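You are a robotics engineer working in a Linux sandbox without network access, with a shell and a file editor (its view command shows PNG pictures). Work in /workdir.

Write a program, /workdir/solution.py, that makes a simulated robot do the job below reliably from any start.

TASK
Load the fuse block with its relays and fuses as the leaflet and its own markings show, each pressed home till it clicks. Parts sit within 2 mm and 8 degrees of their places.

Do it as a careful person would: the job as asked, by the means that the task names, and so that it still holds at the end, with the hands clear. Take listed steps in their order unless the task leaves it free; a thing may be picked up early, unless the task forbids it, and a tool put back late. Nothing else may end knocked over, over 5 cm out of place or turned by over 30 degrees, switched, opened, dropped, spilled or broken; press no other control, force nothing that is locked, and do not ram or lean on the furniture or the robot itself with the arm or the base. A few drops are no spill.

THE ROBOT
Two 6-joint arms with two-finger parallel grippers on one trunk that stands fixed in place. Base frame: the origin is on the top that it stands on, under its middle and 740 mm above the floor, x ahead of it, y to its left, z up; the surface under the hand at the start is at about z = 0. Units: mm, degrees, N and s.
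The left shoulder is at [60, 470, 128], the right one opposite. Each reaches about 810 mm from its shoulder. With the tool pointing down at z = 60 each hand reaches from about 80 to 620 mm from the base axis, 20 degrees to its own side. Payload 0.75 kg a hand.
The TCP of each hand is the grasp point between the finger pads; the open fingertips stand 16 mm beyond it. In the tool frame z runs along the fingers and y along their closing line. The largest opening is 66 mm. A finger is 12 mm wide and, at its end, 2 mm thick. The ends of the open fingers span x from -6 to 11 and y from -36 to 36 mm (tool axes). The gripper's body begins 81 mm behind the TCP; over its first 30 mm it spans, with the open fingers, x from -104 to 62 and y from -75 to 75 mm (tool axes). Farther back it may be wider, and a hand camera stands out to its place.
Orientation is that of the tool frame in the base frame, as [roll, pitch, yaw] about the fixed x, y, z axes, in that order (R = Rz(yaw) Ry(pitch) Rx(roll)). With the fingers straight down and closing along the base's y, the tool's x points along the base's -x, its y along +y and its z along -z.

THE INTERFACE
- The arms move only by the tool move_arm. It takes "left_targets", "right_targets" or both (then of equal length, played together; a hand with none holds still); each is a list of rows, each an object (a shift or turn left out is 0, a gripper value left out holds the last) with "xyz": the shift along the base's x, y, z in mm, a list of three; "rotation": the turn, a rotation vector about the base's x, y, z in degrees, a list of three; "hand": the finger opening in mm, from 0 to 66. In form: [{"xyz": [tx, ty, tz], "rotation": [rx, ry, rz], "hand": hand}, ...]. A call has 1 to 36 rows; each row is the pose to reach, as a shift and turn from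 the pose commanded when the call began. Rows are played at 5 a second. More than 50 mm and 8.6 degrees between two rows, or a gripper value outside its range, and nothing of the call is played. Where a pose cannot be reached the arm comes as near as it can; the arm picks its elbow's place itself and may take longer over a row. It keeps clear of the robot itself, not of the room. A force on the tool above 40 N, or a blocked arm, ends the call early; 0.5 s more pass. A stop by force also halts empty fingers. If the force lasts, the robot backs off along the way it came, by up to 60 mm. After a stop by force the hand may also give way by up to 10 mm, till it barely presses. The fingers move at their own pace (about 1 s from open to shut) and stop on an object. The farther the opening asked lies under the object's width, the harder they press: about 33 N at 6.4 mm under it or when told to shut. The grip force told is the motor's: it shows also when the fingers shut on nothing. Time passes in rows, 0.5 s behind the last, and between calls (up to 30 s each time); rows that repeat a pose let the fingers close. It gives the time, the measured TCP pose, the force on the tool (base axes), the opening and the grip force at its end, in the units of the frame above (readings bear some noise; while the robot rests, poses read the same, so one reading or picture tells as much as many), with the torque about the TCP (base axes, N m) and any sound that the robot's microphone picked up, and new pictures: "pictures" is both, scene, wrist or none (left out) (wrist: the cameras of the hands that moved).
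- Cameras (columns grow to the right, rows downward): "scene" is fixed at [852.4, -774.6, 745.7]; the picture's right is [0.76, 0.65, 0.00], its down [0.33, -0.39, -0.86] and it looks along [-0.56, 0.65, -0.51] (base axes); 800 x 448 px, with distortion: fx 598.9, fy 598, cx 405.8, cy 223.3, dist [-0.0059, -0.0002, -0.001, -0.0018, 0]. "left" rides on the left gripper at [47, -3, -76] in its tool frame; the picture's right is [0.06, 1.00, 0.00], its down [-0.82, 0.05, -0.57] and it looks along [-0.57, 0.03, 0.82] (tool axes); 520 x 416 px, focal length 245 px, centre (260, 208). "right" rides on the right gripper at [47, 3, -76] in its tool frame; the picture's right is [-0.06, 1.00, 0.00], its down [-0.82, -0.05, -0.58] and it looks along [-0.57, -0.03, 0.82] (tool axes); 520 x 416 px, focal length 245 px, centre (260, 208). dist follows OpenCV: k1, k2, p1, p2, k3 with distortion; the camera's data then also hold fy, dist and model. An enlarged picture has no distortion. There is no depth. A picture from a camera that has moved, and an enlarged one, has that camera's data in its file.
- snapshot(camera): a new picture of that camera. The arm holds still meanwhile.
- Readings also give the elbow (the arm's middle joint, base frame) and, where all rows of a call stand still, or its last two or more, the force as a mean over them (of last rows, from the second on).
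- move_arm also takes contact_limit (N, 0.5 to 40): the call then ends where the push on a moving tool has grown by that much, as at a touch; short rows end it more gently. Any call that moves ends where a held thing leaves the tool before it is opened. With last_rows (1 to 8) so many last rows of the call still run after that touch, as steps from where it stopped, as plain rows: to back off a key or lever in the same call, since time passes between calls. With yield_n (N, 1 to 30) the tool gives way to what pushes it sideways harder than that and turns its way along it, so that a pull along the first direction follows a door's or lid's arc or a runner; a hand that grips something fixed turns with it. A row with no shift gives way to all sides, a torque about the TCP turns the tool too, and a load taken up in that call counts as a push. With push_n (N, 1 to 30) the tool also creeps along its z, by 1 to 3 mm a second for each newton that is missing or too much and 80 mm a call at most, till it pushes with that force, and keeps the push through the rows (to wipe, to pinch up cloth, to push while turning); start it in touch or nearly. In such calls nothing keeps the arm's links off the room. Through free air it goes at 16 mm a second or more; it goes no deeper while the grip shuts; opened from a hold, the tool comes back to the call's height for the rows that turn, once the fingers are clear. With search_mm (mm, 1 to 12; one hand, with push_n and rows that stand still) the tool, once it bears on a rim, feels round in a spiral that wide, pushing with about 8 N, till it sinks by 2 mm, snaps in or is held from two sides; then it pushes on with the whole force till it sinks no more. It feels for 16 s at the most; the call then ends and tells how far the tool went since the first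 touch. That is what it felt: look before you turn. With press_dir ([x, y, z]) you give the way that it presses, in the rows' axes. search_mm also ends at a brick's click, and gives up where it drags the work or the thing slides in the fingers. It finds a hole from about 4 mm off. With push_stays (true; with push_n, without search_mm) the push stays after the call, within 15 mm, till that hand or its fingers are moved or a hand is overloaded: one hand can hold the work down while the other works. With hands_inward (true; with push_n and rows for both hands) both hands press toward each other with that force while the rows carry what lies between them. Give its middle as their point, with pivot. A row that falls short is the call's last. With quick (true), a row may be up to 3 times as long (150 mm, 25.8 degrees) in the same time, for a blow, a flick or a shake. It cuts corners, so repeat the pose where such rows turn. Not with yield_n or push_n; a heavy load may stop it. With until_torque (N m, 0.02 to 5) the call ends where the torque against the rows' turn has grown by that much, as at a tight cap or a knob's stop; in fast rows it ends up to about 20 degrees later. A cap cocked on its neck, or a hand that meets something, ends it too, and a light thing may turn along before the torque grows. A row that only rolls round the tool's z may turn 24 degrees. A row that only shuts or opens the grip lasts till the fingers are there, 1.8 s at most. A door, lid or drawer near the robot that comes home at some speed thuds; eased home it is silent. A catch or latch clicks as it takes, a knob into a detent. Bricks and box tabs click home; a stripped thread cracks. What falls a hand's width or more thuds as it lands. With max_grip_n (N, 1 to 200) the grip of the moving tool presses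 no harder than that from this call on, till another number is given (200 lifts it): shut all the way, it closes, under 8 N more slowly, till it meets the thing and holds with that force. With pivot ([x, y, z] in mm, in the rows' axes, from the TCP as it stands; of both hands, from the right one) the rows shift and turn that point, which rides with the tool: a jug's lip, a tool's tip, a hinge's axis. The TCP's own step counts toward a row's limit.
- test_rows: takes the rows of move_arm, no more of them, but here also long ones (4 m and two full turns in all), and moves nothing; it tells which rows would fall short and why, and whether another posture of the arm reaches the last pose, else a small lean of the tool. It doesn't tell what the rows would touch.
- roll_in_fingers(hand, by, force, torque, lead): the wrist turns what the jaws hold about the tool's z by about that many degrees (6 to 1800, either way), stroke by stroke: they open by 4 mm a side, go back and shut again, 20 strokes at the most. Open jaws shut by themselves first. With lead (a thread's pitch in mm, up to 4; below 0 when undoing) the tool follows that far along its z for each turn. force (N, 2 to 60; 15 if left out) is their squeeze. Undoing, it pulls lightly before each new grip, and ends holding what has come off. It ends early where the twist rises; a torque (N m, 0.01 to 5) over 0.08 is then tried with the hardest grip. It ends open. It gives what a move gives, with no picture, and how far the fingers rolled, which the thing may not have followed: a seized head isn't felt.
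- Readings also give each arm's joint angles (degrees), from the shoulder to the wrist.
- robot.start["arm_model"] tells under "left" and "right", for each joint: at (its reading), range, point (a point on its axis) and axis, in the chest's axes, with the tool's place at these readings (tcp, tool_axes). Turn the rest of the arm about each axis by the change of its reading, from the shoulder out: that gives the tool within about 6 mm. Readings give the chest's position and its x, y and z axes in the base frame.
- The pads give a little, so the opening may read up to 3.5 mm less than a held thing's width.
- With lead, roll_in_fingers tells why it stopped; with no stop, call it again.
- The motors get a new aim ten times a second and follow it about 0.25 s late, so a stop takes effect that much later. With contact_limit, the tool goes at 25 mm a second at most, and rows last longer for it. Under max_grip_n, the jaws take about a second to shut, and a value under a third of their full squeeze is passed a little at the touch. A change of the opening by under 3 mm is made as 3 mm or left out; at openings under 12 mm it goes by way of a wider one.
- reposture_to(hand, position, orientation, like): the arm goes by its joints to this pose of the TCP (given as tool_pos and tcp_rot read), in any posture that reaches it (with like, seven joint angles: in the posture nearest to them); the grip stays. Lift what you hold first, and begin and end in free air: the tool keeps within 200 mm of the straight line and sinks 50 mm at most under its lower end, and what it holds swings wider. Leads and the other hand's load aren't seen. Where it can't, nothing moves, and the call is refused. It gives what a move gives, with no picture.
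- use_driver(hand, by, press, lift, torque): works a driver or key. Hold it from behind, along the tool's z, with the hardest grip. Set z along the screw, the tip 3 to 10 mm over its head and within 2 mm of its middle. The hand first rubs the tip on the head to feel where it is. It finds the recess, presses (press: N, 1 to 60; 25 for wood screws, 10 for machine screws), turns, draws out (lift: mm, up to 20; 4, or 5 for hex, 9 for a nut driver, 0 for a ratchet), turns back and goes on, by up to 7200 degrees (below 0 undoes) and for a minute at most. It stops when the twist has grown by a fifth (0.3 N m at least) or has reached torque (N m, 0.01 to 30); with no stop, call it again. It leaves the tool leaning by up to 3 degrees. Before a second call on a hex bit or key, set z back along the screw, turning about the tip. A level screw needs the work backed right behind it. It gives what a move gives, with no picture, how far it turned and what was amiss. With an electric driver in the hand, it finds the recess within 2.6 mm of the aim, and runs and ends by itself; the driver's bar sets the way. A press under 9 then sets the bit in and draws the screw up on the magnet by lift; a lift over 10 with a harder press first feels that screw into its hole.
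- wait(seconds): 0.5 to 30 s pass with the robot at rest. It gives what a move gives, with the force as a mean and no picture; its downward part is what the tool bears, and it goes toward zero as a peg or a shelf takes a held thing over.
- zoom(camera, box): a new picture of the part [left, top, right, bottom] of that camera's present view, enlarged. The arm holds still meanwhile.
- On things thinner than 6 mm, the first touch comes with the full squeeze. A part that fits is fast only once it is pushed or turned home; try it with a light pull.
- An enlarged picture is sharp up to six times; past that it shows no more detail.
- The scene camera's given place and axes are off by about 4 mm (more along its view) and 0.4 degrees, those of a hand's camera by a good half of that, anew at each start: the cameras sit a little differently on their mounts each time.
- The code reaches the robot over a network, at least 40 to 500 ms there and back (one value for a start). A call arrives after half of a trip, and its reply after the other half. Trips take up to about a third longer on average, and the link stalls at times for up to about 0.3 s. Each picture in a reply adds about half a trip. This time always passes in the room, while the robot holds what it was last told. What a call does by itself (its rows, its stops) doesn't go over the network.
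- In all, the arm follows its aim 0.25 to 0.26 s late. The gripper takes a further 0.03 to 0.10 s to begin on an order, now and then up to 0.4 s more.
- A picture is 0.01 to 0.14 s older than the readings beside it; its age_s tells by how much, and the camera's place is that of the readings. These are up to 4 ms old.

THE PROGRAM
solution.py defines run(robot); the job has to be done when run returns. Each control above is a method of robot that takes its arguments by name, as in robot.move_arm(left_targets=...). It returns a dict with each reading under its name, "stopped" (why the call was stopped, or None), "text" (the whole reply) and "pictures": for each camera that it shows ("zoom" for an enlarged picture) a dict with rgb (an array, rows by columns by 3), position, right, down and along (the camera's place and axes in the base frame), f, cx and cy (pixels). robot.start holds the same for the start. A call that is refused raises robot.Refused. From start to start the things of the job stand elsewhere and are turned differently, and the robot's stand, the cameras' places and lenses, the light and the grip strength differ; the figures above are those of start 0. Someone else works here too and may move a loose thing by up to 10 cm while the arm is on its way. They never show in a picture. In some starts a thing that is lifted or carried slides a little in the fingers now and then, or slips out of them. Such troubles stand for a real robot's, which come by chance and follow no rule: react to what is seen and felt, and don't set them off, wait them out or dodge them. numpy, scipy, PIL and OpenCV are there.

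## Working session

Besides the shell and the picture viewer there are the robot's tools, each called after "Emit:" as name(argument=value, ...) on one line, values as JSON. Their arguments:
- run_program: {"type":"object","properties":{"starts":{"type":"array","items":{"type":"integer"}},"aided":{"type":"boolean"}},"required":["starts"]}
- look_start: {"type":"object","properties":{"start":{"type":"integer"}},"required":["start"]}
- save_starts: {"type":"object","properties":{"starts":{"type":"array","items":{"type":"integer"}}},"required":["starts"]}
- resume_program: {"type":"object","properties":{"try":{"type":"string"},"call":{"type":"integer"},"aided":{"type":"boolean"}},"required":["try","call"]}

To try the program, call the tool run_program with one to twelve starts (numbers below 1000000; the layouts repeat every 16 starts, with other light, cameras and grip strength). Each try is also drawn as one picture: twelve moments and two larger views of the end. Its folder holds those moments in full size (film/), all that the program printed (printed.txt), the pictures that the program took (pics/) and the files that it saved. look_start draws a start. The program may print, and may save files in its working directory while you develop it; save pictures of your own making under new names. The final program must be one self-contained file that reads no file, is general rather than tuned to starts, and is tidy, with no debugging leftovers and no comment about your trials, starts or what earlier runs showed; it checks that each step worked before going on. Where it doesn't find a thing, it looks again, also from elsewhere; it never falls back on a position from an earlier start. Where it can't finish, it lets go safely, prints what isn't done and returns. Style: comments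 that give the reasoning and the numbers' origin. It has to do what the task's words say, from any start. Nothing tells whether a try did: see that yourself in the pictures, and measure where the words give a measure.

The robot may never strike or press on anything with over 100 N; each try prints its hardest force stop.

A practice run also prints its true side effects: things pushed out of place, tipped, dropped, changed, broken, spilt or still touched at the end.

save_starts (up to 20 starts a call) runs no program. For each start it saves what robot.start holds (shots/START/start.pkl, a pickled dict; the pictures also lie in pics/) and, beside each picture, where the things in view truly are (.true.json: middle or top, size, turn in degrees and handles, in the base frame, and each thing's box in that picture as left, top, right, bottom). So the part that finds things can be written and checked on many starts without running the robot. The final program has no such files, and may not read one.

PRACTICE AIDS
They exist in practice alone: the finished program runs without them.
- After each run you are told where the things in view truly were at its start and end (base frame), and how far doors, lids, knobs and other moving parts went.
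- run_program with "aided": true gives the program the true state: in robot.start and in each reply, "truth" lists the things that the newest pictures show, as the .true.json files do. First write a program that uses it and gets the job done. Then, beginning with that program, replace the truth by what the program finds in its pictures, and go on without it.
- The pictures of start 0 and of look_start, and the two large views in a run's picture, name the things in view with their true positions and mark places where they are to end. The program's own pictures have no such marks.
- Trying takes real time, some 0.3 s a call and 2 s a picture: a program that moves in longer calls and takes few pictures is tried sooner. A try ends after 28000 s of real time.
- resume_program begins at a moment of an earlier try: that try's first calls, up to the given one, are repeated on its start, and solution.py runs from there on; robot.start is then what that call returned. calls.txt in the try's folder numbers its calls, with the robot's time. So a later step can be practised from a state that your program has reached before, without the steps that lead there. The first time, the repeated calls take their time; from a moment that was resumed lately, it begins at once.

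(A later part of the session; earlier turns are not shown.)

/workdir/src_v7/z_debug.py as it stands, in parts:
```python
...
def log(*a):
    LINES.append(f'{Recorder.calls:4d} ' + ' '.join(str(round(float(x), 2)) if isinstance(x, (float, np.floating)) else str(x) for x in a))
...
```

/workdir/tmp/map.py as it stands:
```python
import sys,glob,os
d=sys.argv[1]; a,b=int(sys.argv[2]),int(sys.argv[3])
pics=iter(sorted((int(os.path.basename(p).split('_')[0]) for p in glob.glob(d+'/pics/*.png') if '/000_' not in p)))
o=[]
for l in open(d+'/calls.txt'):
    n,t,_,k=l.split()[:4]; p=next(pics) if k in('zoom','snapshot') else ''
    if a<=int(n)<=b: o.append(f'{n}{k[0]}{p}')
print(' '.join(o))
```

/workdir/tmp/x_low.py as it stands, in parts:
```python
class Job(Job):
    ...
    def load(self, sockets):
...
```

Emit:
run_program(starts=[1,6,11,20,29,42], aided=true)

```text
start 1: the program ran to its end; ended at 1697 s after 1015 calls; force stops 1, the hardest at 45 N; side effects: none; picture: runs/043_start1/film.png
truly, at the start (base frame, mm): black cube relay middle [117.0, -260.0, 22.0], turned 87.0 degrees; grey cube relay middle [68.0, -257.0, 22.0], turned 87.0 degrees; blue cube relay middle [120.0, -206.0, 22.0], turned 87.0 degrees; brown cube relay middle [70.0, -203.0, 22.0], turned 87.0 degrees; white micro relay middle [170.0, -208.0, 22.0], turned 87.0 degrees; green micro relay middle [217.0, -265.0, 22.0], turned 87.0 degrees; red maxi fuse middle [130.0, 241.0, 20.0], turned 87.0 degrees; orange maxi fuse middle [90.0, 243.0, 20.0], turned 87.0 degrees; yellow maxi fuse middle [133.0, 294.0, 20.0], turned 87.0 degrees; blue maxi fuse middle [93.0, 297.0, 20.0], turned 87.0 degrees; pink cartridge fuse middle [210.0, 236.0, 24.0], turned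 87.0 degrees; green cartridge fuse middle [170.0, 238.0, 24.0], turned 87.0 degrees; blue cartridge fuse middle [249.0, 234.0, 24.0], turned 87.0 degrees; red cartridge fuse middle [173.0, 292.0, 24.0], turned 87.0 degrees; yellow cartridge fuse middle [252.0, 288.0, 24.0], turned 87.0 degrees; pink cartridge fuse middle [212.0, 290.0, 24.0], turned 87.0 degrees
truly, at the end (base frame, mm): black cube relay middle [98.0, -74.0, 55.0], turned 87.0 degrees; grey cube relay middle [102.0, -12.0, 55.0], turned 87.0 degrees; blue cube relay middle [105.0, 50.0, 55.0], turned 87.0 degrees; brown cube relay middle [109.0, 112.0, 55.0], turned 86.0 degrees; white micro relay middle [149.0, -80.0, 55.0], turned 87.0 degrees; green micro relay middle [152.0, -32.0, 55.0], turned 87.0 degrees; black micro relay middle [154.0, 16.0, 55.0], turned 87.0 degrees; red maxi fuse middle [157.0, 66.0, 53.0], turned 87.0 degrees; orange maxi fuse middle [160.0, 113.0, 53.0], turned 87.0 degrees; yellow maxi fuse middle [208.0, 111.0, 53.0], turned 87.0 degrees; blue maxi fuse middle [205.0, 63.0, 53.0], turned 87.0 degrees; pink cartridge fuse middle [197.0, -90.0, 48.0], turned 87.0 degrees; green cartridge fuse middle [198.0, -66.0, 48.0], turned 87.0 degrees; blue cartridge fuse middle [199.0, -42.0, 48.0], turned 87.0 degrees; red cartridge fuse middle [201.0, -19.0, 48.0], turned 87.0 degrees; yellow cartridge fuse middle [202.0, 6.0, 48.0], turned 87.0 degrees
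OUTCOME []

start 6: the program ran to its end; ended at 2953 s after 1812 calls; force stops 2, the hardest at 52 N; side effects: none; picture: runs/043_start6/film.png
truly, at the start (base frame, mm): black cube relay middle [381.0, 128.0, 22.0], turned -95.0 degrees; grey cube relay middle [431.0, 124.0, 22.0], turned -95.0 degrees; blue cube relay middle [377.0, 74.0, 22.0], turned -95.0 degrees; brown cube relay middle [426.0, 70.0, 22.0], turned -95.0 degrees; white micro relay middle [327.0, 78.0, 22.0], turned -95.0 degrees; green micro relay middle [282.0, 136.0, 22.0], turned -95.0 degrees; black micro relay middle [331.0, 132.0, 22.0], turned -95.0 degrees; red maxi fuse middle [354.0, -372.0, 20.0], turned -95.0 degrees; orange maxi fuse middle [394.0, -375.0, 20.0], turned -95.0 degrees; yellow maxi fuse middle [349.0, -425.0, 20.0], turned -95.0 degrees; blue maxi fuse middle [389.0, -429.0, 20.0], turned -95.0 degrees; pink cartridge fuse middle [274.0, -365.0, 24.0], turned -95.0 degrees; green cartridge fuse middle [314.0, -368.0, 24.0], turned -95.0 degrees; blue cartridge fuse middle [234.0, -361.0, 24.0], turned -95.0 degrees; red cartridge fuse middle [309.0, -422.0, 24.0], turned -95.0 degrees; yellow cartridge fuse middle [230.0, -415.0, 24.0], turned -95.0 degrees
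truly, at the end (base frame, mm): black cube relay middle [395.0, -58.0, 55.0], turned -95.0 degrees; grey cube relay middle [389.0, -120.0, 55.0], turned -95.0 degrees; blue cube relay middle [384.0, -182.0, 55.0], turned -95.0 degrees; brown cube relay middle [379.0, -243.0, 55.0], turned -95.0 degrees; white micro relay middle [344.0, -51.0, 55.0], turned -95.0 degrees; green micro relay middle [340.0, -98.0, 55.0], turned -95.0 degrees; black micro relay middle [336.0, -146.0, 55.0], turned -95.0 degrees; red maxi fuse middle [332.0, -196.0, 53.0], turned -95.0 degrees; orange maxi fuse middle [327.0, -244.0, 53.0], turned -95.0 degrees; yellow maxi fuse middle [280.0, -240.0, 53.0], turned -95.0 degrees; blue maxi fuse middle [284.0, -192.0, 53.0], turned -95.0 degrees; pink cartridge fuse middle [297.0, -39.0, 48.0], turned -95.0 degrees; green cartridge fuse middle [294.0, -63.0, 48.0], turned -94.0 degrees; blue cartridge fuse middle [292.0, -86.0, 48.0], turned -95.0 degrees; red cartridge fuse middle [290.0, -110.0, 48.0], turned -95.0 degrees; yellow cartridge fuse middle [289.0, -134.0, 49.0], turned -95.0 degrees
OUTCOME []

start 11: the program ran to its end; ended at 3462 s after 1651 calls; force stops 2, the hardest at 50 N; side effects: none; picture: runs/043_start11/film.png
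truly, at the start (base frame, mm): black cube relay middle [200.0, 247.0, 22.0], turned -84.0 degrees; grey cube relay middle [249.0, 252.0, 22.0], turned -84.0 degrees; blue cube relay middle [205.0, 193.0, 22.0], turned -84.0 degrees; brown cube relay middle [255.0, 198.0, 22.0], turned -84.0 degrees; white micro relay middle [155.0, 188.0, 22.0], turned -84.0 degrees; green micro relay middle [100.0, 237.0, 22.0], turned -84.0 degrees; black micro relay middle [150.0, 242.0, 22.0], turned -84.0 degrees; red maxi fuse middle [264.0, -249.0, 20.0], turned -84.0 degrees; orange maxi fuse middle [303.0, -245.0, 20.0], turned -84.0 degrees; yellow maxi fuse middle [269.0, -303.0, 20.0], turned -84.0 degrees; blue maxi fuse middle [309.0, -299.0, 20.0], turned -84.0 degrees; pink cartridge fuse middle [184.0, -257.0, 24.0], turned -84.0 degrees; green cartridge fuse middle [224.0, -253.0, 24.0], turned -84.0 degrees; blue cartridge fuse middle [144.0, -261.0, 24.0], turned -84.0 degrees; red cartridge fuse middle [229.0, -307.0, 24.0], turned -84.0 degrees; yellow cartridge fuse middle [149.0, -315.0, 24.0], turned -84.0 degrees
truly, at the end (base frame, mm): black cube relay middle [247.0, 67.0, 55.0], turned -84.0 degrees; grey cube relay middle [253.0, 5.0, 55.0], turned -84.0 degrees; blue cube relay middle [259.0, -57.0, 55.0], turned -84.0 degrees; brown cube relay middle [265.0, -119.0, 55.0], turned -84.0 degrees; white micro relay middle [126.0, 172.0, 26.0], turned -44.0 degrees; green micro relay middle [200.0, 17.0, 55.0], turned -85.0 degrees; black micro relay middle [205.0, -31.0, 55.0], turned -84.0 degrees; red maxi fuse middle [210.0, -81.0, 53.0], turned -84.0 degrees; orange maxi fuse middle [215.0, -129.0, 53.0], turned -84.0 degrees; yellow maxi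 fuse middle [167.0, -134.0, 53.0], turned -84.0 degrees; blue maxi fuse middle [162.0, -85.0, 53.0], turned -84.0 degrees; pink cartridge fuse middle [159.0, -51.0, 48.0], turned -84.0 degrees; green cartridge fuse middle [149.0, 44.0, 48.0], turned -84.0 degrees; blue cartridge fuse middle [152.0, 20.0, 48.0], turned -84.0 degrees; red cartridge fuse middle [154.0, -4.0, 48.0], turned -84.0 degrees; yellow cartridge fuse middle [156.0, -28.0, 48.0], turned -84.0 degrees
OUTCOME [('white micro relay HORN', False)]

start 20: the program ran to its end; ended at 1942 s after 1027 calls; force stops 0; side effects: none; picture: runs/043_start20/film.png
truly, at the start (base frame, mm): black cube relay middle [205.0, 229.0, 22.0], turned -83.0 degrees; grey cube relay middle [255.0, 234.0, 22.0], turned -83.0 degrees; blue cube relay middle [211.0, 175.0, 22.0], turned -83.0 degrees; brown cube relay middle [261.0, 181.0, 22.0], turned -83.0 degrees; white micro relay middle [162.0, 169.0, 22.0], turned -83.0 degrees; green micro relay middle [106.0, 217.0, 22.0], turned -83.0 degrees; black micro relay middle [155.0, 223.0, 22.0], turned -83.0 degrees; red maxi fuse middle [277.0, -267.0, 20.0], turned -83.0 degrees; orange maxi fuse middle [317.0, -262.0, 20.0], turned -83.0 degrees; yellow maxi fuse middle [283.0, -320.0, 20.0], turned -83.0 degrees; blue maxi fuse middle [323.0, -316.0, 20.0], turned -83.0 degrees; pink cartridge fuse middle [197.0, -276.0, 24.0], turned -83.0 degrees; green cartridge fuse middle [237.0, -271.0, 24.0], turned -83.0 degrees; blue cartridge fuse middle [158.0, -280.0, 24.0], turned -83.0 degrees; red cartridge fuse middle [243.0, -325.0, 24.0], turned -83.0 degrees; yellow cartridge fuse middle [164.0, -334.0, 24.0], turned -83.0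 degrees
truly, at the end (base frame, mm): black cube relay middle [255.0, 49.0, 55.0], turned -84.0 degrees; grey cube relay middle [262.0, -13.0, 55.0], turned -84.0 degrees; blue cube relay middle [269.0, -74.0, 55.0], turned -83.0 degrees; brown cube relay middle [276.0, -136.0, 55.0], turned -83.0 degrees; white micro relay middle [204.0, 46.0, 55.0], turned -83.0 degrees; green micro relay middle [209.0, -2.0, 55.0], turned -84.0 degrees; black micro relay middle [215.0, -49.0, 55.0], turned -83.0 degrees; red maxi fuse middle [220.0, -99.0, 53.0], turned -83.0 degrees; orange maxi fuse middle [226.0, -147.0, 53.0], turned -83.0 degrees; yellow maxi fuse middle [178.0, -152.0, 53.0], turned -83.0 degrees; blue maxi fuse middle [173.0, -104.0, 53.0], turned -83.0 degrees; pink cartridge fuse middle [169.0, -71.0, 48.0], turned -83.0 degrees; green cartridge fuse middle [158.0, 25.0, 48.0], turned -83.0 degrees; blue cartridge fuse middle [161.0, 1.0, 48.0], turned -84.0 degrees; red cartridge fuse middle [163.0, -23.0, 48.0], turned -83.0 degrees; yellow cartridge fuse middle [166.0, -47.0, 48.0], turned -84.0 degrees
OUTCOME []

start 29: the program ran to its end; ended at 3614 s after 1951 calls; force stops 0; side effects: none; picture: runs/043_start29/film.png
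truly, at the start (base frame, mm): black cube relay middle [340.0, 159.0, 22.0], turned -88.0 degrees; grey cube relay middle [390.0, 161.0, 22.0], turned -88.0 degrees; blue cube relay middle [342.0, 105.0, 22.0], turned -88.0 degrees; brown cube relay middle [392.0, 107.0, 22.0], turned -88.0 degrees; white micro relay middle [292.0, 103.0, 22.0], turned -88.0 degrees; green micro relay middle [240.0, 156.0, 22.0], turned -88.0 degrees; black micro relay middle [290.0, 157.0, 22.0], turned -88.0 degrees; red maxi fuse middle [373.0, -340.0, 20.0], turned -88.0 degrees; orange maxi fuse middle [413.0, -339.0, 20.0], turned -88.0 degrees; yellow maxi fuse middle [375.0, -394.0, 20.0], turned -88.0 degrees; blue maxi fuse middle [415.0, -393.0, 20.0], turned -88.0 degrees; pink cartridge fuse middle [293.0, -343.0, 24.0], turned -88.0 degrees; green cartridge fuse middle [333.0, -341.0, 24.0], turned -88.0 degrees; blue cartridge fuse middle [253.0, -344.0, 24.0], turned -88.0 degrees; red cartridge fuse middle [335.0, -395.0, 24.0], turned -88.0 degrees; yellow cartridge fuse middle [255.0, -398.0, 24.0], turned -88.0 degrees
truly, at the end (base frame, mm): black cube relay middle [338.0, 159.0, 24.0], turned -94.0 degrees; grey cube relay middle [386.0, 140.0, 32.0], turned -97.0 degrees; blue cube relay middle [380.0, -147.0, 55.0], turned -88.0 degrees; brown cube relay middle [382.0, -209.0, 55.0], turned -88.0 degrees; white micro relay middle [324.0, -22.0, 55.0], turned -88.0 degrees; green micro relay middle [326.0, -70.0, 55.0], turned -88.0 degrees; black micro relay middle [328.0, -118.0, 55.0], turned -88.0 degrees; red maxi fuse middle [330.0, -168.0, 53.0], turned -88.0 degrees; orange maxi fuse middle [331.0, -217.0, 53.0], turned -88.0 degrees; yellow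 maxi fuse middle [283.0, -218.0, 53.0], turned -88.0 degrees; blue maxi fuse middle [282.0, -170.0, 53.0], turned -88.0 degrees; pink cartridge fuse middle [276.0, -16.0, 48.0], turned -88.0 degrees; green cartridge fuse middle [277.0, -40.0, 48.0], turned -88.0 degrees; blue cartridge fuse middle [278.0, -64.0, 48.0], turned -88.0 degrees; red cartridge fuse middle [279.0, -88.0, 48.0], turned -88.0 degrees; yellow cartridge fuse middle [279.0, -112.0, 48.0], turned -88.0 degrees
OUTCOME [('black cube relay FAN', False), ('grey cube relay PUMP', False)]

start 42: the program ran to its end; ended at 2095 s after 1267 calls; force stops 0; side effects: none; picture: runs/043_start42/film.png
truly, at the start (base frame, mm): black cube relay middle [174.0, 207.0, 22.0], turned -84.0 degrees; grey cube relay middle [224.0, 213.0, 22.0], turned -84.0 degrees; blue cube relay middle [180.0, 154.0, 22.0], turned -84.0 degrees; brown cube relay middle [230.0, 159.0, 22.0], turned -84.0 degrees; white micro relay middle [130.0, 148.0, 22.0], turned -84.0 degrees; green micro relay middle [75.0, 197.0, 22.0], turned -84.0 degrees; black micro relay middle [125.0, 202.0, 22.0], turned -84.0 degrees; red maxi fuse middle [242.0, -288.0, 20.0], turned -84.0 degrees; orange maxi fuse middle [281.0, -284.0, 20.0], turned -84.0 degrees; yellow maxi fuse middle [247.0, -342.0, 20.0], turned -84.0 degrees; blue maxi fuse middle [287.0, -338.0, 20.0], turned -84.0 degrees; pink cartridge fuse middle [162.0, -297.0, 24.0], turned -84.0 degrees; green cartridge fuse middle [202.0, -293.0, 24.0], turned -84.0 degrees; blue cartridge fuse middle [122.0, -301.0, 24.0], turned -84.0 degrees; red cartridge fuse middle [207.0, -346.0, 24.0], turned -84.0 degrees; yellow cartridge fuse middle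 [128.0, -355.0, 24.0], turned -84.0 degrees
truly, at the end (base frame, mm): black cube relay middle [223.0, 27.0, 55.0], turned -84.0 degrees; grey cube relay middle [229.0, -34.0, 55.0], turned -84.0 degrees; blue cube relay middle [235.0, -96.0, 55.0], turned -84.0 degrees; brown cube relay middle [242.0, -157.0, 55.0], turned -84.0 degrees; white micro relay middle [171.0, 25.0, 55.0], turned -84.0 degrees; green micro relay middle [176.0, -23.0, 55.0], turned -84.0 degrees; black micro relay middle [181.0, -70.0, 55.0], turned -84.0 degrees; red maxi fuse middle [187.0, -120.0, 53.0], turned -84.0 degrees; orange maxi fuse middle [192.0, -168.0, 53.0], turned -84.0 degrees; yellow maxi fuse middle [144.0, -173.0, 53.0], turned -84.0 degrees; blue maxi fuse middle [139.0, -125.0, 53.0], turned -84.0 degrees; pink cartridge fuse middle [123.0, 28.0, 48.0], turned -84.0 degrees; green cartridge fuse middle [125.0, 4.0, 48.0], turned -84.0 degrees; blue cartridge fuse middle [128.0, -20.0, 48.0], turned -84.0 degrees; red cartridge fuse middle [130.0, -44.0, 48.0], turned -84.0 degrees; yellow cartridge fuse middle [133.0, -68.0, 48.0], turned -84.0 degrees
OUTCOME []
```

```bash
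cd /workdir; python tmp/dr.py 'runs/043*' | cut -c1-260
```

```text
043_start1
  brown cube START 58A[-223 76][-220 68 21] 71SOCK OK 
  blue cube MAIN 126A[-224 27][-224 18 22] 240lay 262pocket 293SOCK OK 
  grey cube PUMP 156A[-281 71][-275 66 22] 170SOCK OK 
  black micro WIPE 343A[-281 -25][-274 -34 23] F[-0 0] [-271 -35 38] [20 16 3] 359SOCK OK 
  orange maxi 40 549A[223 74][225 69 20] 562SOCK OK 
  pink cartridge 30 632A[228 -44][177 -33 7] F[0 -0] [169 -42 7] [76 64 -76] 814SOCK OK 844lay 869pocket 900SOCK OK 
  green cartridge 40 673A[226 -4][215 -10 32] F[0 0] [209 -6 45] [0 0 77] 689SOCK OK 
  yellow cartridge 60 795A[281 -84][271 -90 25] F[0 -0] [252 -80 25] [-7 -89 -7] 932lay 955pocket 987SOCK OK 
043_start11
  grey cube PUMP 132A[-270 71][-279 69 21] F[0 -0] [-290 74 40] [-10 -30 -2] 213lay 233pocket 270SOCK OK 
  black cube FAN 159A[-280 18][-278 16 21] F[-0 -0] [-273 19 40] [-5 16 11] 175SOCK OK 
  white micro HORN 417A[-228 -27][-211 -58 25] 
  green cartridge 40 999A[223 -2][222 -5 23] 1013SOCK OK 
  blue cartridge 20 1055A[225 -79][219 -97 23] F[0 0] [212 -107 24] [85 -32 -32] 1211lay 1237pocket 1267SOCK OK 
  red cartridge 50 1096A[275 -3][275 -6 23] 1107SOCK OK 
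  yellow cartridge 60 1155A[275 -92][276 -66 24] F[-0 -0] [268 -56 25] [-35 -84 -35] 1297lay 1317pocket !the fingers did not F[-0 -0] [388 47 7] [35 -84 35] 1362pocket !the fingers did not F[-0 -0] [390 47 7] [35 -84 35] ... +3 OK
043_start20
  brown cube START 58A[-231 68][-226 66 23] F[0 0] [-226 73 45] [-10 -4 15] 71SOCK OK 
  blue cube MAIN 123A[-226 28][-226 21 21] F[-0 0] [-221 29 41] [-11 -0 7] 139SOCK OK 
  black cube FAN 222A[-280 18][-276 13 22] F[-0 -0] [-265 19 40] [1 33 -0] 238SOCK !the fingers did not F[0 0] [-264 19 40] [1 33 -0] 264SOCK OK 
  green micro FOG 351A[-284 -76][-273 -92 29] F[-1 2] [-253 -81 30] [-11 89 11] 410lay 432pocket 466SOCK OK 
  orange maxi 40 584A[220 78][221 77 20] 595SOCK OK 
  yellow maxi 20 637A[272 30][268 56 23] F[-0 -0] [286 46 23] [-60 81 -81] 652lay 674pocket 709SOCK OK 
  pink cartridge 30 757A[278 -49][220 -42 24] 771SOCK OK 915SOCK OK 
  red cartridge 50 875A[271 -4][280 -5 25] F[-0 0] [295 -10 25] [-2 89 2] 943lay 964pocket 996SOCK OK 
043_start29
  grey cube PUMP 58A[-287 73][-268 53 31] 
  brown cube START 386A[-221 65][-218 69 21] 532SOCK OK 
  black cube FAN 402SOCK !something is in the 424SOCK !something is in the 446SOCK 460A[-281 24][-276 17 23] 478SOCK !it is not where 502SOCK ... +11 !it is not where
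  orange maxi 40 789A[221 70][225 74 18] 800SOCK OK 
  pink cartridge 30 873A[228 -40][202 -50 22] F[1 -0] [187 -44 24] [58 -83 -83] 1056SOCK OK 1084lay 1109pocket 1140SOCK OK 
  green cartridge 40 909A[228 -0][227 -14 22] F[1 1] [217 -23 24] [86 -29 -29] 1171lay 1193pocket 1224SOCK OK 
  blue cartridge 20 945A[221 -80][226 -99 22] F[-0 2] [233 -105 24] [82 41 41] 1255lay 1279pocket !the fingers did not F[0 2] [233 -107 24] [82 41 41] 1313lay 1332pocket !the fingers did not ... +9 OK
  red cartridge 50 974A[279 -6][281 3 22] F[0 -1] [275 18 24] [-89 -12 12] 1386lay 1403pocket 1433SOCK OK 
  yellow cartridge 60 1012A[276 -82][279 -85 22] 1023SOCK OK 
043_start42
  grey cube PUMP 133A[-270 66][-403 80 13] F[0 -0] [-404 92 14] [15 -119 -119] 208lay 234pocket 265SOCK OK 
  black micro WIPE 319A[-280 -27][-281 -21 25] F[-0 0] [-256 -34 40] [1 64 0] 341lay 436pocket 468pocket 500SOCK OK 
  red maxi 50 560A[222 38][227 39 19] 571SOCK OK 
  blue maxi 60 613A[275 86][267 62 21] F[7 6] [248 59 23] [77 -54 -54] 755lay !it is not where F[8 4] [248 56 23] [77 -54 -54] 782lay 804pocket !it slid so far !it slid so far ... +2 OK
  yellow maxi 20 660SOCK !the fingers did not 682SOCK !the fingers did not 703SOCK !it slipped out of 725SOCK OK 
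  pink cartridge 30 906A[220 -47][225 -32 22] 1068SOCK OK 1095tumble F[0 -0] [457 180 28] [0 -0 92] 1133SOCK OK 
  green cartridge 40 946A[221 -3][237 2 22] F[-0 -0] [243 19 24] [-86 28 -28] 1178lay 1202pocket 1234SOCK OK 
043_start6
  grey cube PUMP 58A[-284 65][-274 63 22] 69SOCK OK 
  black cube FAN 118A[-276 20][-275 14 22] F[0 0] [-287 16 37] [10 -29 0] 131SOCK OK 
  blue cube MAIN 197A[-222 21][-225 19 22] F[-0 0] [-226 25 39] [-11 -12 3] 218SOCK OK 
  brown cube START 273A[-219 62][-224 67 21] 292SOCK OK 
  green micro FOG 388A[-287 -84][-271 -81 23] F[-0 -0] [-264 -73 39] [-17 25 2] 404SOCK OK 
  white micro HORN 457A[-222 -28][-222 -48 23] F[0 0] [-226 -64 26] [89 4 4] 474lay 493pocket 524SOCK OK 
  red maxi 50 581A[224 32][221 30 19] 592SOCK !something is in the 616SOCK !something is in the 635SOCK !something is in the 656SOCK !something is in the ... +4 OK
  pink cartridge 30 776A[220 -50][224 -46 21] F[1 -0] [239 -42 29] [-1 60 0] 789lay !something is in the F[2 0] [240 -42 29] [-1 60 0] 810lay 1205SOCK !something is in the 1232SOCK ... +15 OK
  green cartridge 40 830SOCK !it is not where !it was not found F[-0 -0] [356 15 6] [-85 33 -33] 1716lay 1739pocket 1773SOCK OK 
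  blue cartridge 20 1032SOCK !the fingers did not 1053SOCK !the fingers did not 1074SOCK !the fingers did not 1095SOCK !the fingers did not 1117SOCK ... +3 OK
  yellow cartridge 60 1187A[277 -93][270 -85 22] F[6 4] [276 -70 34] [-67 -0 -0] 1422lay 1442pocket 1474SOCK OK 
```

```bash
cd /workdir && awk '$1>=417 && $1<=530' runs/043_start11/log.txt | grep -v -E "deck|move miss" | cut -c1-150 | head -60; echo ----; awk '$1>=58 && $1<=200' runs/043_start29/log.txt | grep -v -E "deck|move miss" | cut -c1-150 | head -50; python tmp/map.py runs/043_start11 417 450;  python tmp/map.py runs/043_start29 58 95
```

```text
 417 DROPPED A white micro relay HORN [-228.92  -27.83] [-211.03  -58.69   25.46] [-44.0, 90, [18.0, 34.0]]
 417 TROUBLE it slipped out of the fingers
 419 SEARCH white micro relay HORN [-231.96  -27.26  126.27]
 424   outline 0.58 [-216.11   -8.09   26.25] [69.28 69.28 69.28]
 429   read at [-231.96  -27.26   30.5 ] 0.29 [-249.66  -30.83   59.77] [ -8.52  74.59 160.76]
 431   read at [-231.96  -27.26   30.5 ] 0.41 [-195.08  -21.15   51.9 ] [-6.74 29.23 61.12]
 433   read at [-231.96  -27.26   30.5 ] 0.39 [-219.19  -43.06   57.35] [-4.39 -3.14 89.09]
 435   read at [-231.96  -27.26   30.5 ] 0.31 [-198.87   -3.28   57.68] [15.3  12.08 90.93]
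 437   read at [-231.96  -27.26   30.5 ] 0.3 [-215.09  -30.09   68.29] [ 10.49   9.04 -88.31]
 448   spot 0.44 [-184.82   -5.83   10.  ]
 450   outline 0.7 [-210.29   -6.3    26.25] [69.28 69.28 69.28]
 456   read at [-184.82   -5.83   10.  ] 0.2 [-181.09   16.19   18.36] [-43.09  16.83 -15.39]
 459   read at [-184.82   -5.83   10.  ] 0.34 [-172.24   -1.17   34.71] [-26.54  18.88 -92.05]
 462   read at [-184.82   -5.83   10.  ] 0.3 [-175.6   -14.47   24.91] [ 13.71   6.   -79.09]
 465   read at [-184.82   -5.83   10.  ] 0.28 [-163.02  -17.32   16.  ] [  8.59  43.15 -56.63]
 468   read at [-184.82   -5.83   10.  ] 0 [-111.47 -120.92  179.64] [  46.25 -155.77  -48.65]
 471   read at [-184.82   -5.83   10.  ] 0 [-45.94  -2.99 178.71] [ 109.54 -103.34  -33.  ]
 471   spot 0.38 [138.04 -64.4   10.  ]
 479   outline 0.33 [145.22 -69.9   27.  ] [127.28 127.28   0.  ]
 485   read at [138.04 -64.4   10.  ] 0.37 [136.74 -78.19   3.03] [-83.74 -62.92  73.29]
 488   read at [138.04 -64.4   10.  ] 0.25 [155.72 -50.69   8.54] [29.05 90.38 49.18]
 491   read at [138.04 -64.4   10.  ] 0.34 [162.73 -52.17  17.14] [-68.36  59.74 -72.8 ]
 494   read at [138.04 -64.4   10.  ] 0 [ 203.91 -183.81  181.33] [  37.66 -159.87  -50.72]
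 497   read at [138.04 -64.4   10.  ] 0.27 [134.97 -51.11  11.64] [23.56  8.55 91.06]
 500   read at [138.04 -64.4   10.  ] 0.35 [145.84 -64.09  11.01] [ -9.21  13.   -85.66]
 500   spot 0.37 [138.04 -10.11  10.  ]
 505   outline 0.41 [113.87 -48.6   47.  ] [121.61 132.71   0.  ]
 511   read at [138.04 -10.11  10.  ] 0.31 [133.54 -16.05  15.2 ] [-75.15 -72.76  65.91]
 514   read at [138.04 -10.11  10.  ] 0.31 [158.   -23.43  15.02] [34.73 76.08 64.85]
 517   read at [138.04 -10.11  10.  ] 0.35 [149.7   -6.65  -1.96] [-71.28  48.43 -76.08]
 520   read at [138.04 -10.11  10.  ] 0.21 [158.   -20.58  18.22] [85.01 29.64 86.35]
 523   read at [138.04 -10.11  10.  ] 0.32 [132.69 -29.95  11.25] [ 91.01 -31.41 -84.41]
 526   read at [138.04 -10.11  10.  ] 0.34 [124.85 -22.63  35.34] [20.95 12.19 95.38]
 526   spot 0.37 [-103.39  -15.83   50.  ]
----
  58 DROPPED A grey cube relay PUMP [-287.09   73.41] [-268.9    53.87   31.82] [-93.0, 90, [18.0, 46.0]]
  58 TROUBLE it slipped out of the fingers
  60 SEARCH grey cube relay PUMP [-291.5    75.94  126.37]
  65   outline 0.61 [-295.21   81.61   32.5 ] [-69.28  69.28  69.28]
  67   read at [-291.5    75.94   30.5 ] 0.28 [-290.11   39.32   31.69] [-20.73 -39.68 172.82]
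  69   read at [-291.5    75.94   30.5 ] 0.33 [-268.24   51.06    6.23] [80.06 -0.34 -6.28]
  71   read at [-291.5    75.94   30.5 ] 0.77 [-271.53   37.73   30.6 ] [92.06 -2.09 -4.69]
  73   read at [-291.5    75.94   30.5 ] 0 [-155.89   77.84  180.47] [ 110.3  -103.82  -32.56]
  84   spot 0.35 [-100.08   45.94   50.  ]
  91   outline 0.65 [-84.5   48.58  59.  ] [127.28 127.28   0.  ]
  94   read at [-100.08   45.94   50.  ] 0.25 [-102.75   54.76   57.18] [ 13.88 -12.07 -90.88]
  97   read at [-100.08   45.94   50.  ] 0 [-33.99 -75.16 182.16] [  37.37 -159.73  -51.03]
 100   read at [-100.08   45.94   50.  ] 0 [-169.9   -72.37  176.41] [ 46.46 155.19  49.62]
 108   read at [-100.08   45.94   50.  ] 0 [-233.75   43.61  179.9 ] [104.77 110.25  35.13]
 108   spot 0.32 [-32.93  44.51  50.  ]
 115   outline 0.63 [-26.05  48.91  59.  ] [127.28 127.28   0.  ]
 118   read at [-32.93  44.51  50.  ] 0 [105.34  44.34 182.47] [ 104.44 -110.62  -35.2 ]
 121   read at [-32.93  44.51  50.  ] 0 [ 35.69 -76.94 180.11] [  37.86 -159.73  -50.54]
 124   read at [-32.93  44.51  50.  ] 0 [-103.2   -73.71  179.56] [ 46.65 155.55  49.33]
 124   spot 0.25 [28.5  40.23 50.  ]
 129   outline 0.65 [35.43 48.2  59.  ] [127.28 127.28   0.  ]
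 135   read at [28.5  40.23 50.  ] 0 [-38.02 159.65 179.8 ] [141.6   33.37  10.95]
 138   read at [28.5  40.23 50.  ] 0 [ 97.55 158.92 181.36] [139.64 -42.01 -13.58]
 141   read at [28.5  40.23 50.  ] 0 [167.05  39.11 181.57] [ 104.16 -110.98  -35.14]
 144   read at [28.5  40.23 50.  ] 0.33 [13.62 44.52 57.75] [95.51  7.19  5.73]
 147   read at [28.5  40.23 50.  ] 0 [-41.44 -78.99 179.59] [ 46.57 155.66  49.3 ]
 150   read at [28.5  40.23 50.  ] 0 [-108.2    40.3   179.06] [109.66 103.49  33.38]
 150   spot 0.24 [-141.5   224.51   10.  ]
 150   spot 0.23 [-87.22 255.94  10.  ]
 150   spot 0.23 [-278.65   57.37   30.  ]
 157   outline 0.56 [-292.63   79.8    32.5 ] [-72.95  66.84  72.95]
 159   read at [-278.65   57.37   30.  ] 0.24 [-279.25   37.27   22.14] [  88.89   49.93 -100.33]
 161   read at [-278.65   57.37   30.  ] 0 [-344.    -61.53  177.3 ] [ 37.33 160.28  50.05]
 163   read at [-278.65   57.37   30.  ] 0.67 [-270.92   36.83   32.23] [91.84 -4.2  -4.1 ]
 165   read at [-278.65   57.37   30.  ] 0 [-143.2    61.26  180.51] [ 109.97 -103.73  -32.77]
417m 418s446 419s452 420m 421z454 422z456 423m 424z464 425m 426m 427m 428m 429z464 430m 431z465 432m 433z466 434m 435z468 436m 437z469 438m 439m 440m 441m 442s471 443m 444s476 445m 446s478 447m 448s481 449m 450z483
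58m 59s71 60s71 61m 62z72 63z73 64m 65z75 66m 67z76 68m 69z79 70m 71z81 72m 73z84 74m 75m 76m 77m 78s87 79m 80s90 81m 82s97 83m 84s99 85m 86m 87r 88m 89m 90m 91z101 92m 93s103 94z112 95m
```

```bash
cd /workdir && python - <<'E'
import pickle,cv2,numpy as np
ims=[]
for d,a,b in (('runs/043_start11',419,438),('runs/043_start29',60,74)):
    L=pickle.load(open(d+'/log.pkl','rb'))
    for k in L:
        if 'pic' in k and a<=k['call']<=b:
            im=cv2.imdecode(k['pic']['jpg'],1)[:,:,::-1].copy(); im=cv2.resize(im,(450,360)); cv2.putText(im,f"{k['call']} {k['kind']}",(5,22),0,.7,(0,255,0),2); ims.append(im)
while len(ims)%4: ims.append(0*ims[0])
cv2.imwrite('tmp/a.png',np.vstack([np.hstack(ims[i:i+4]) for i in range(0,len(ims),4)]))
E
```

```text
(no output)
```

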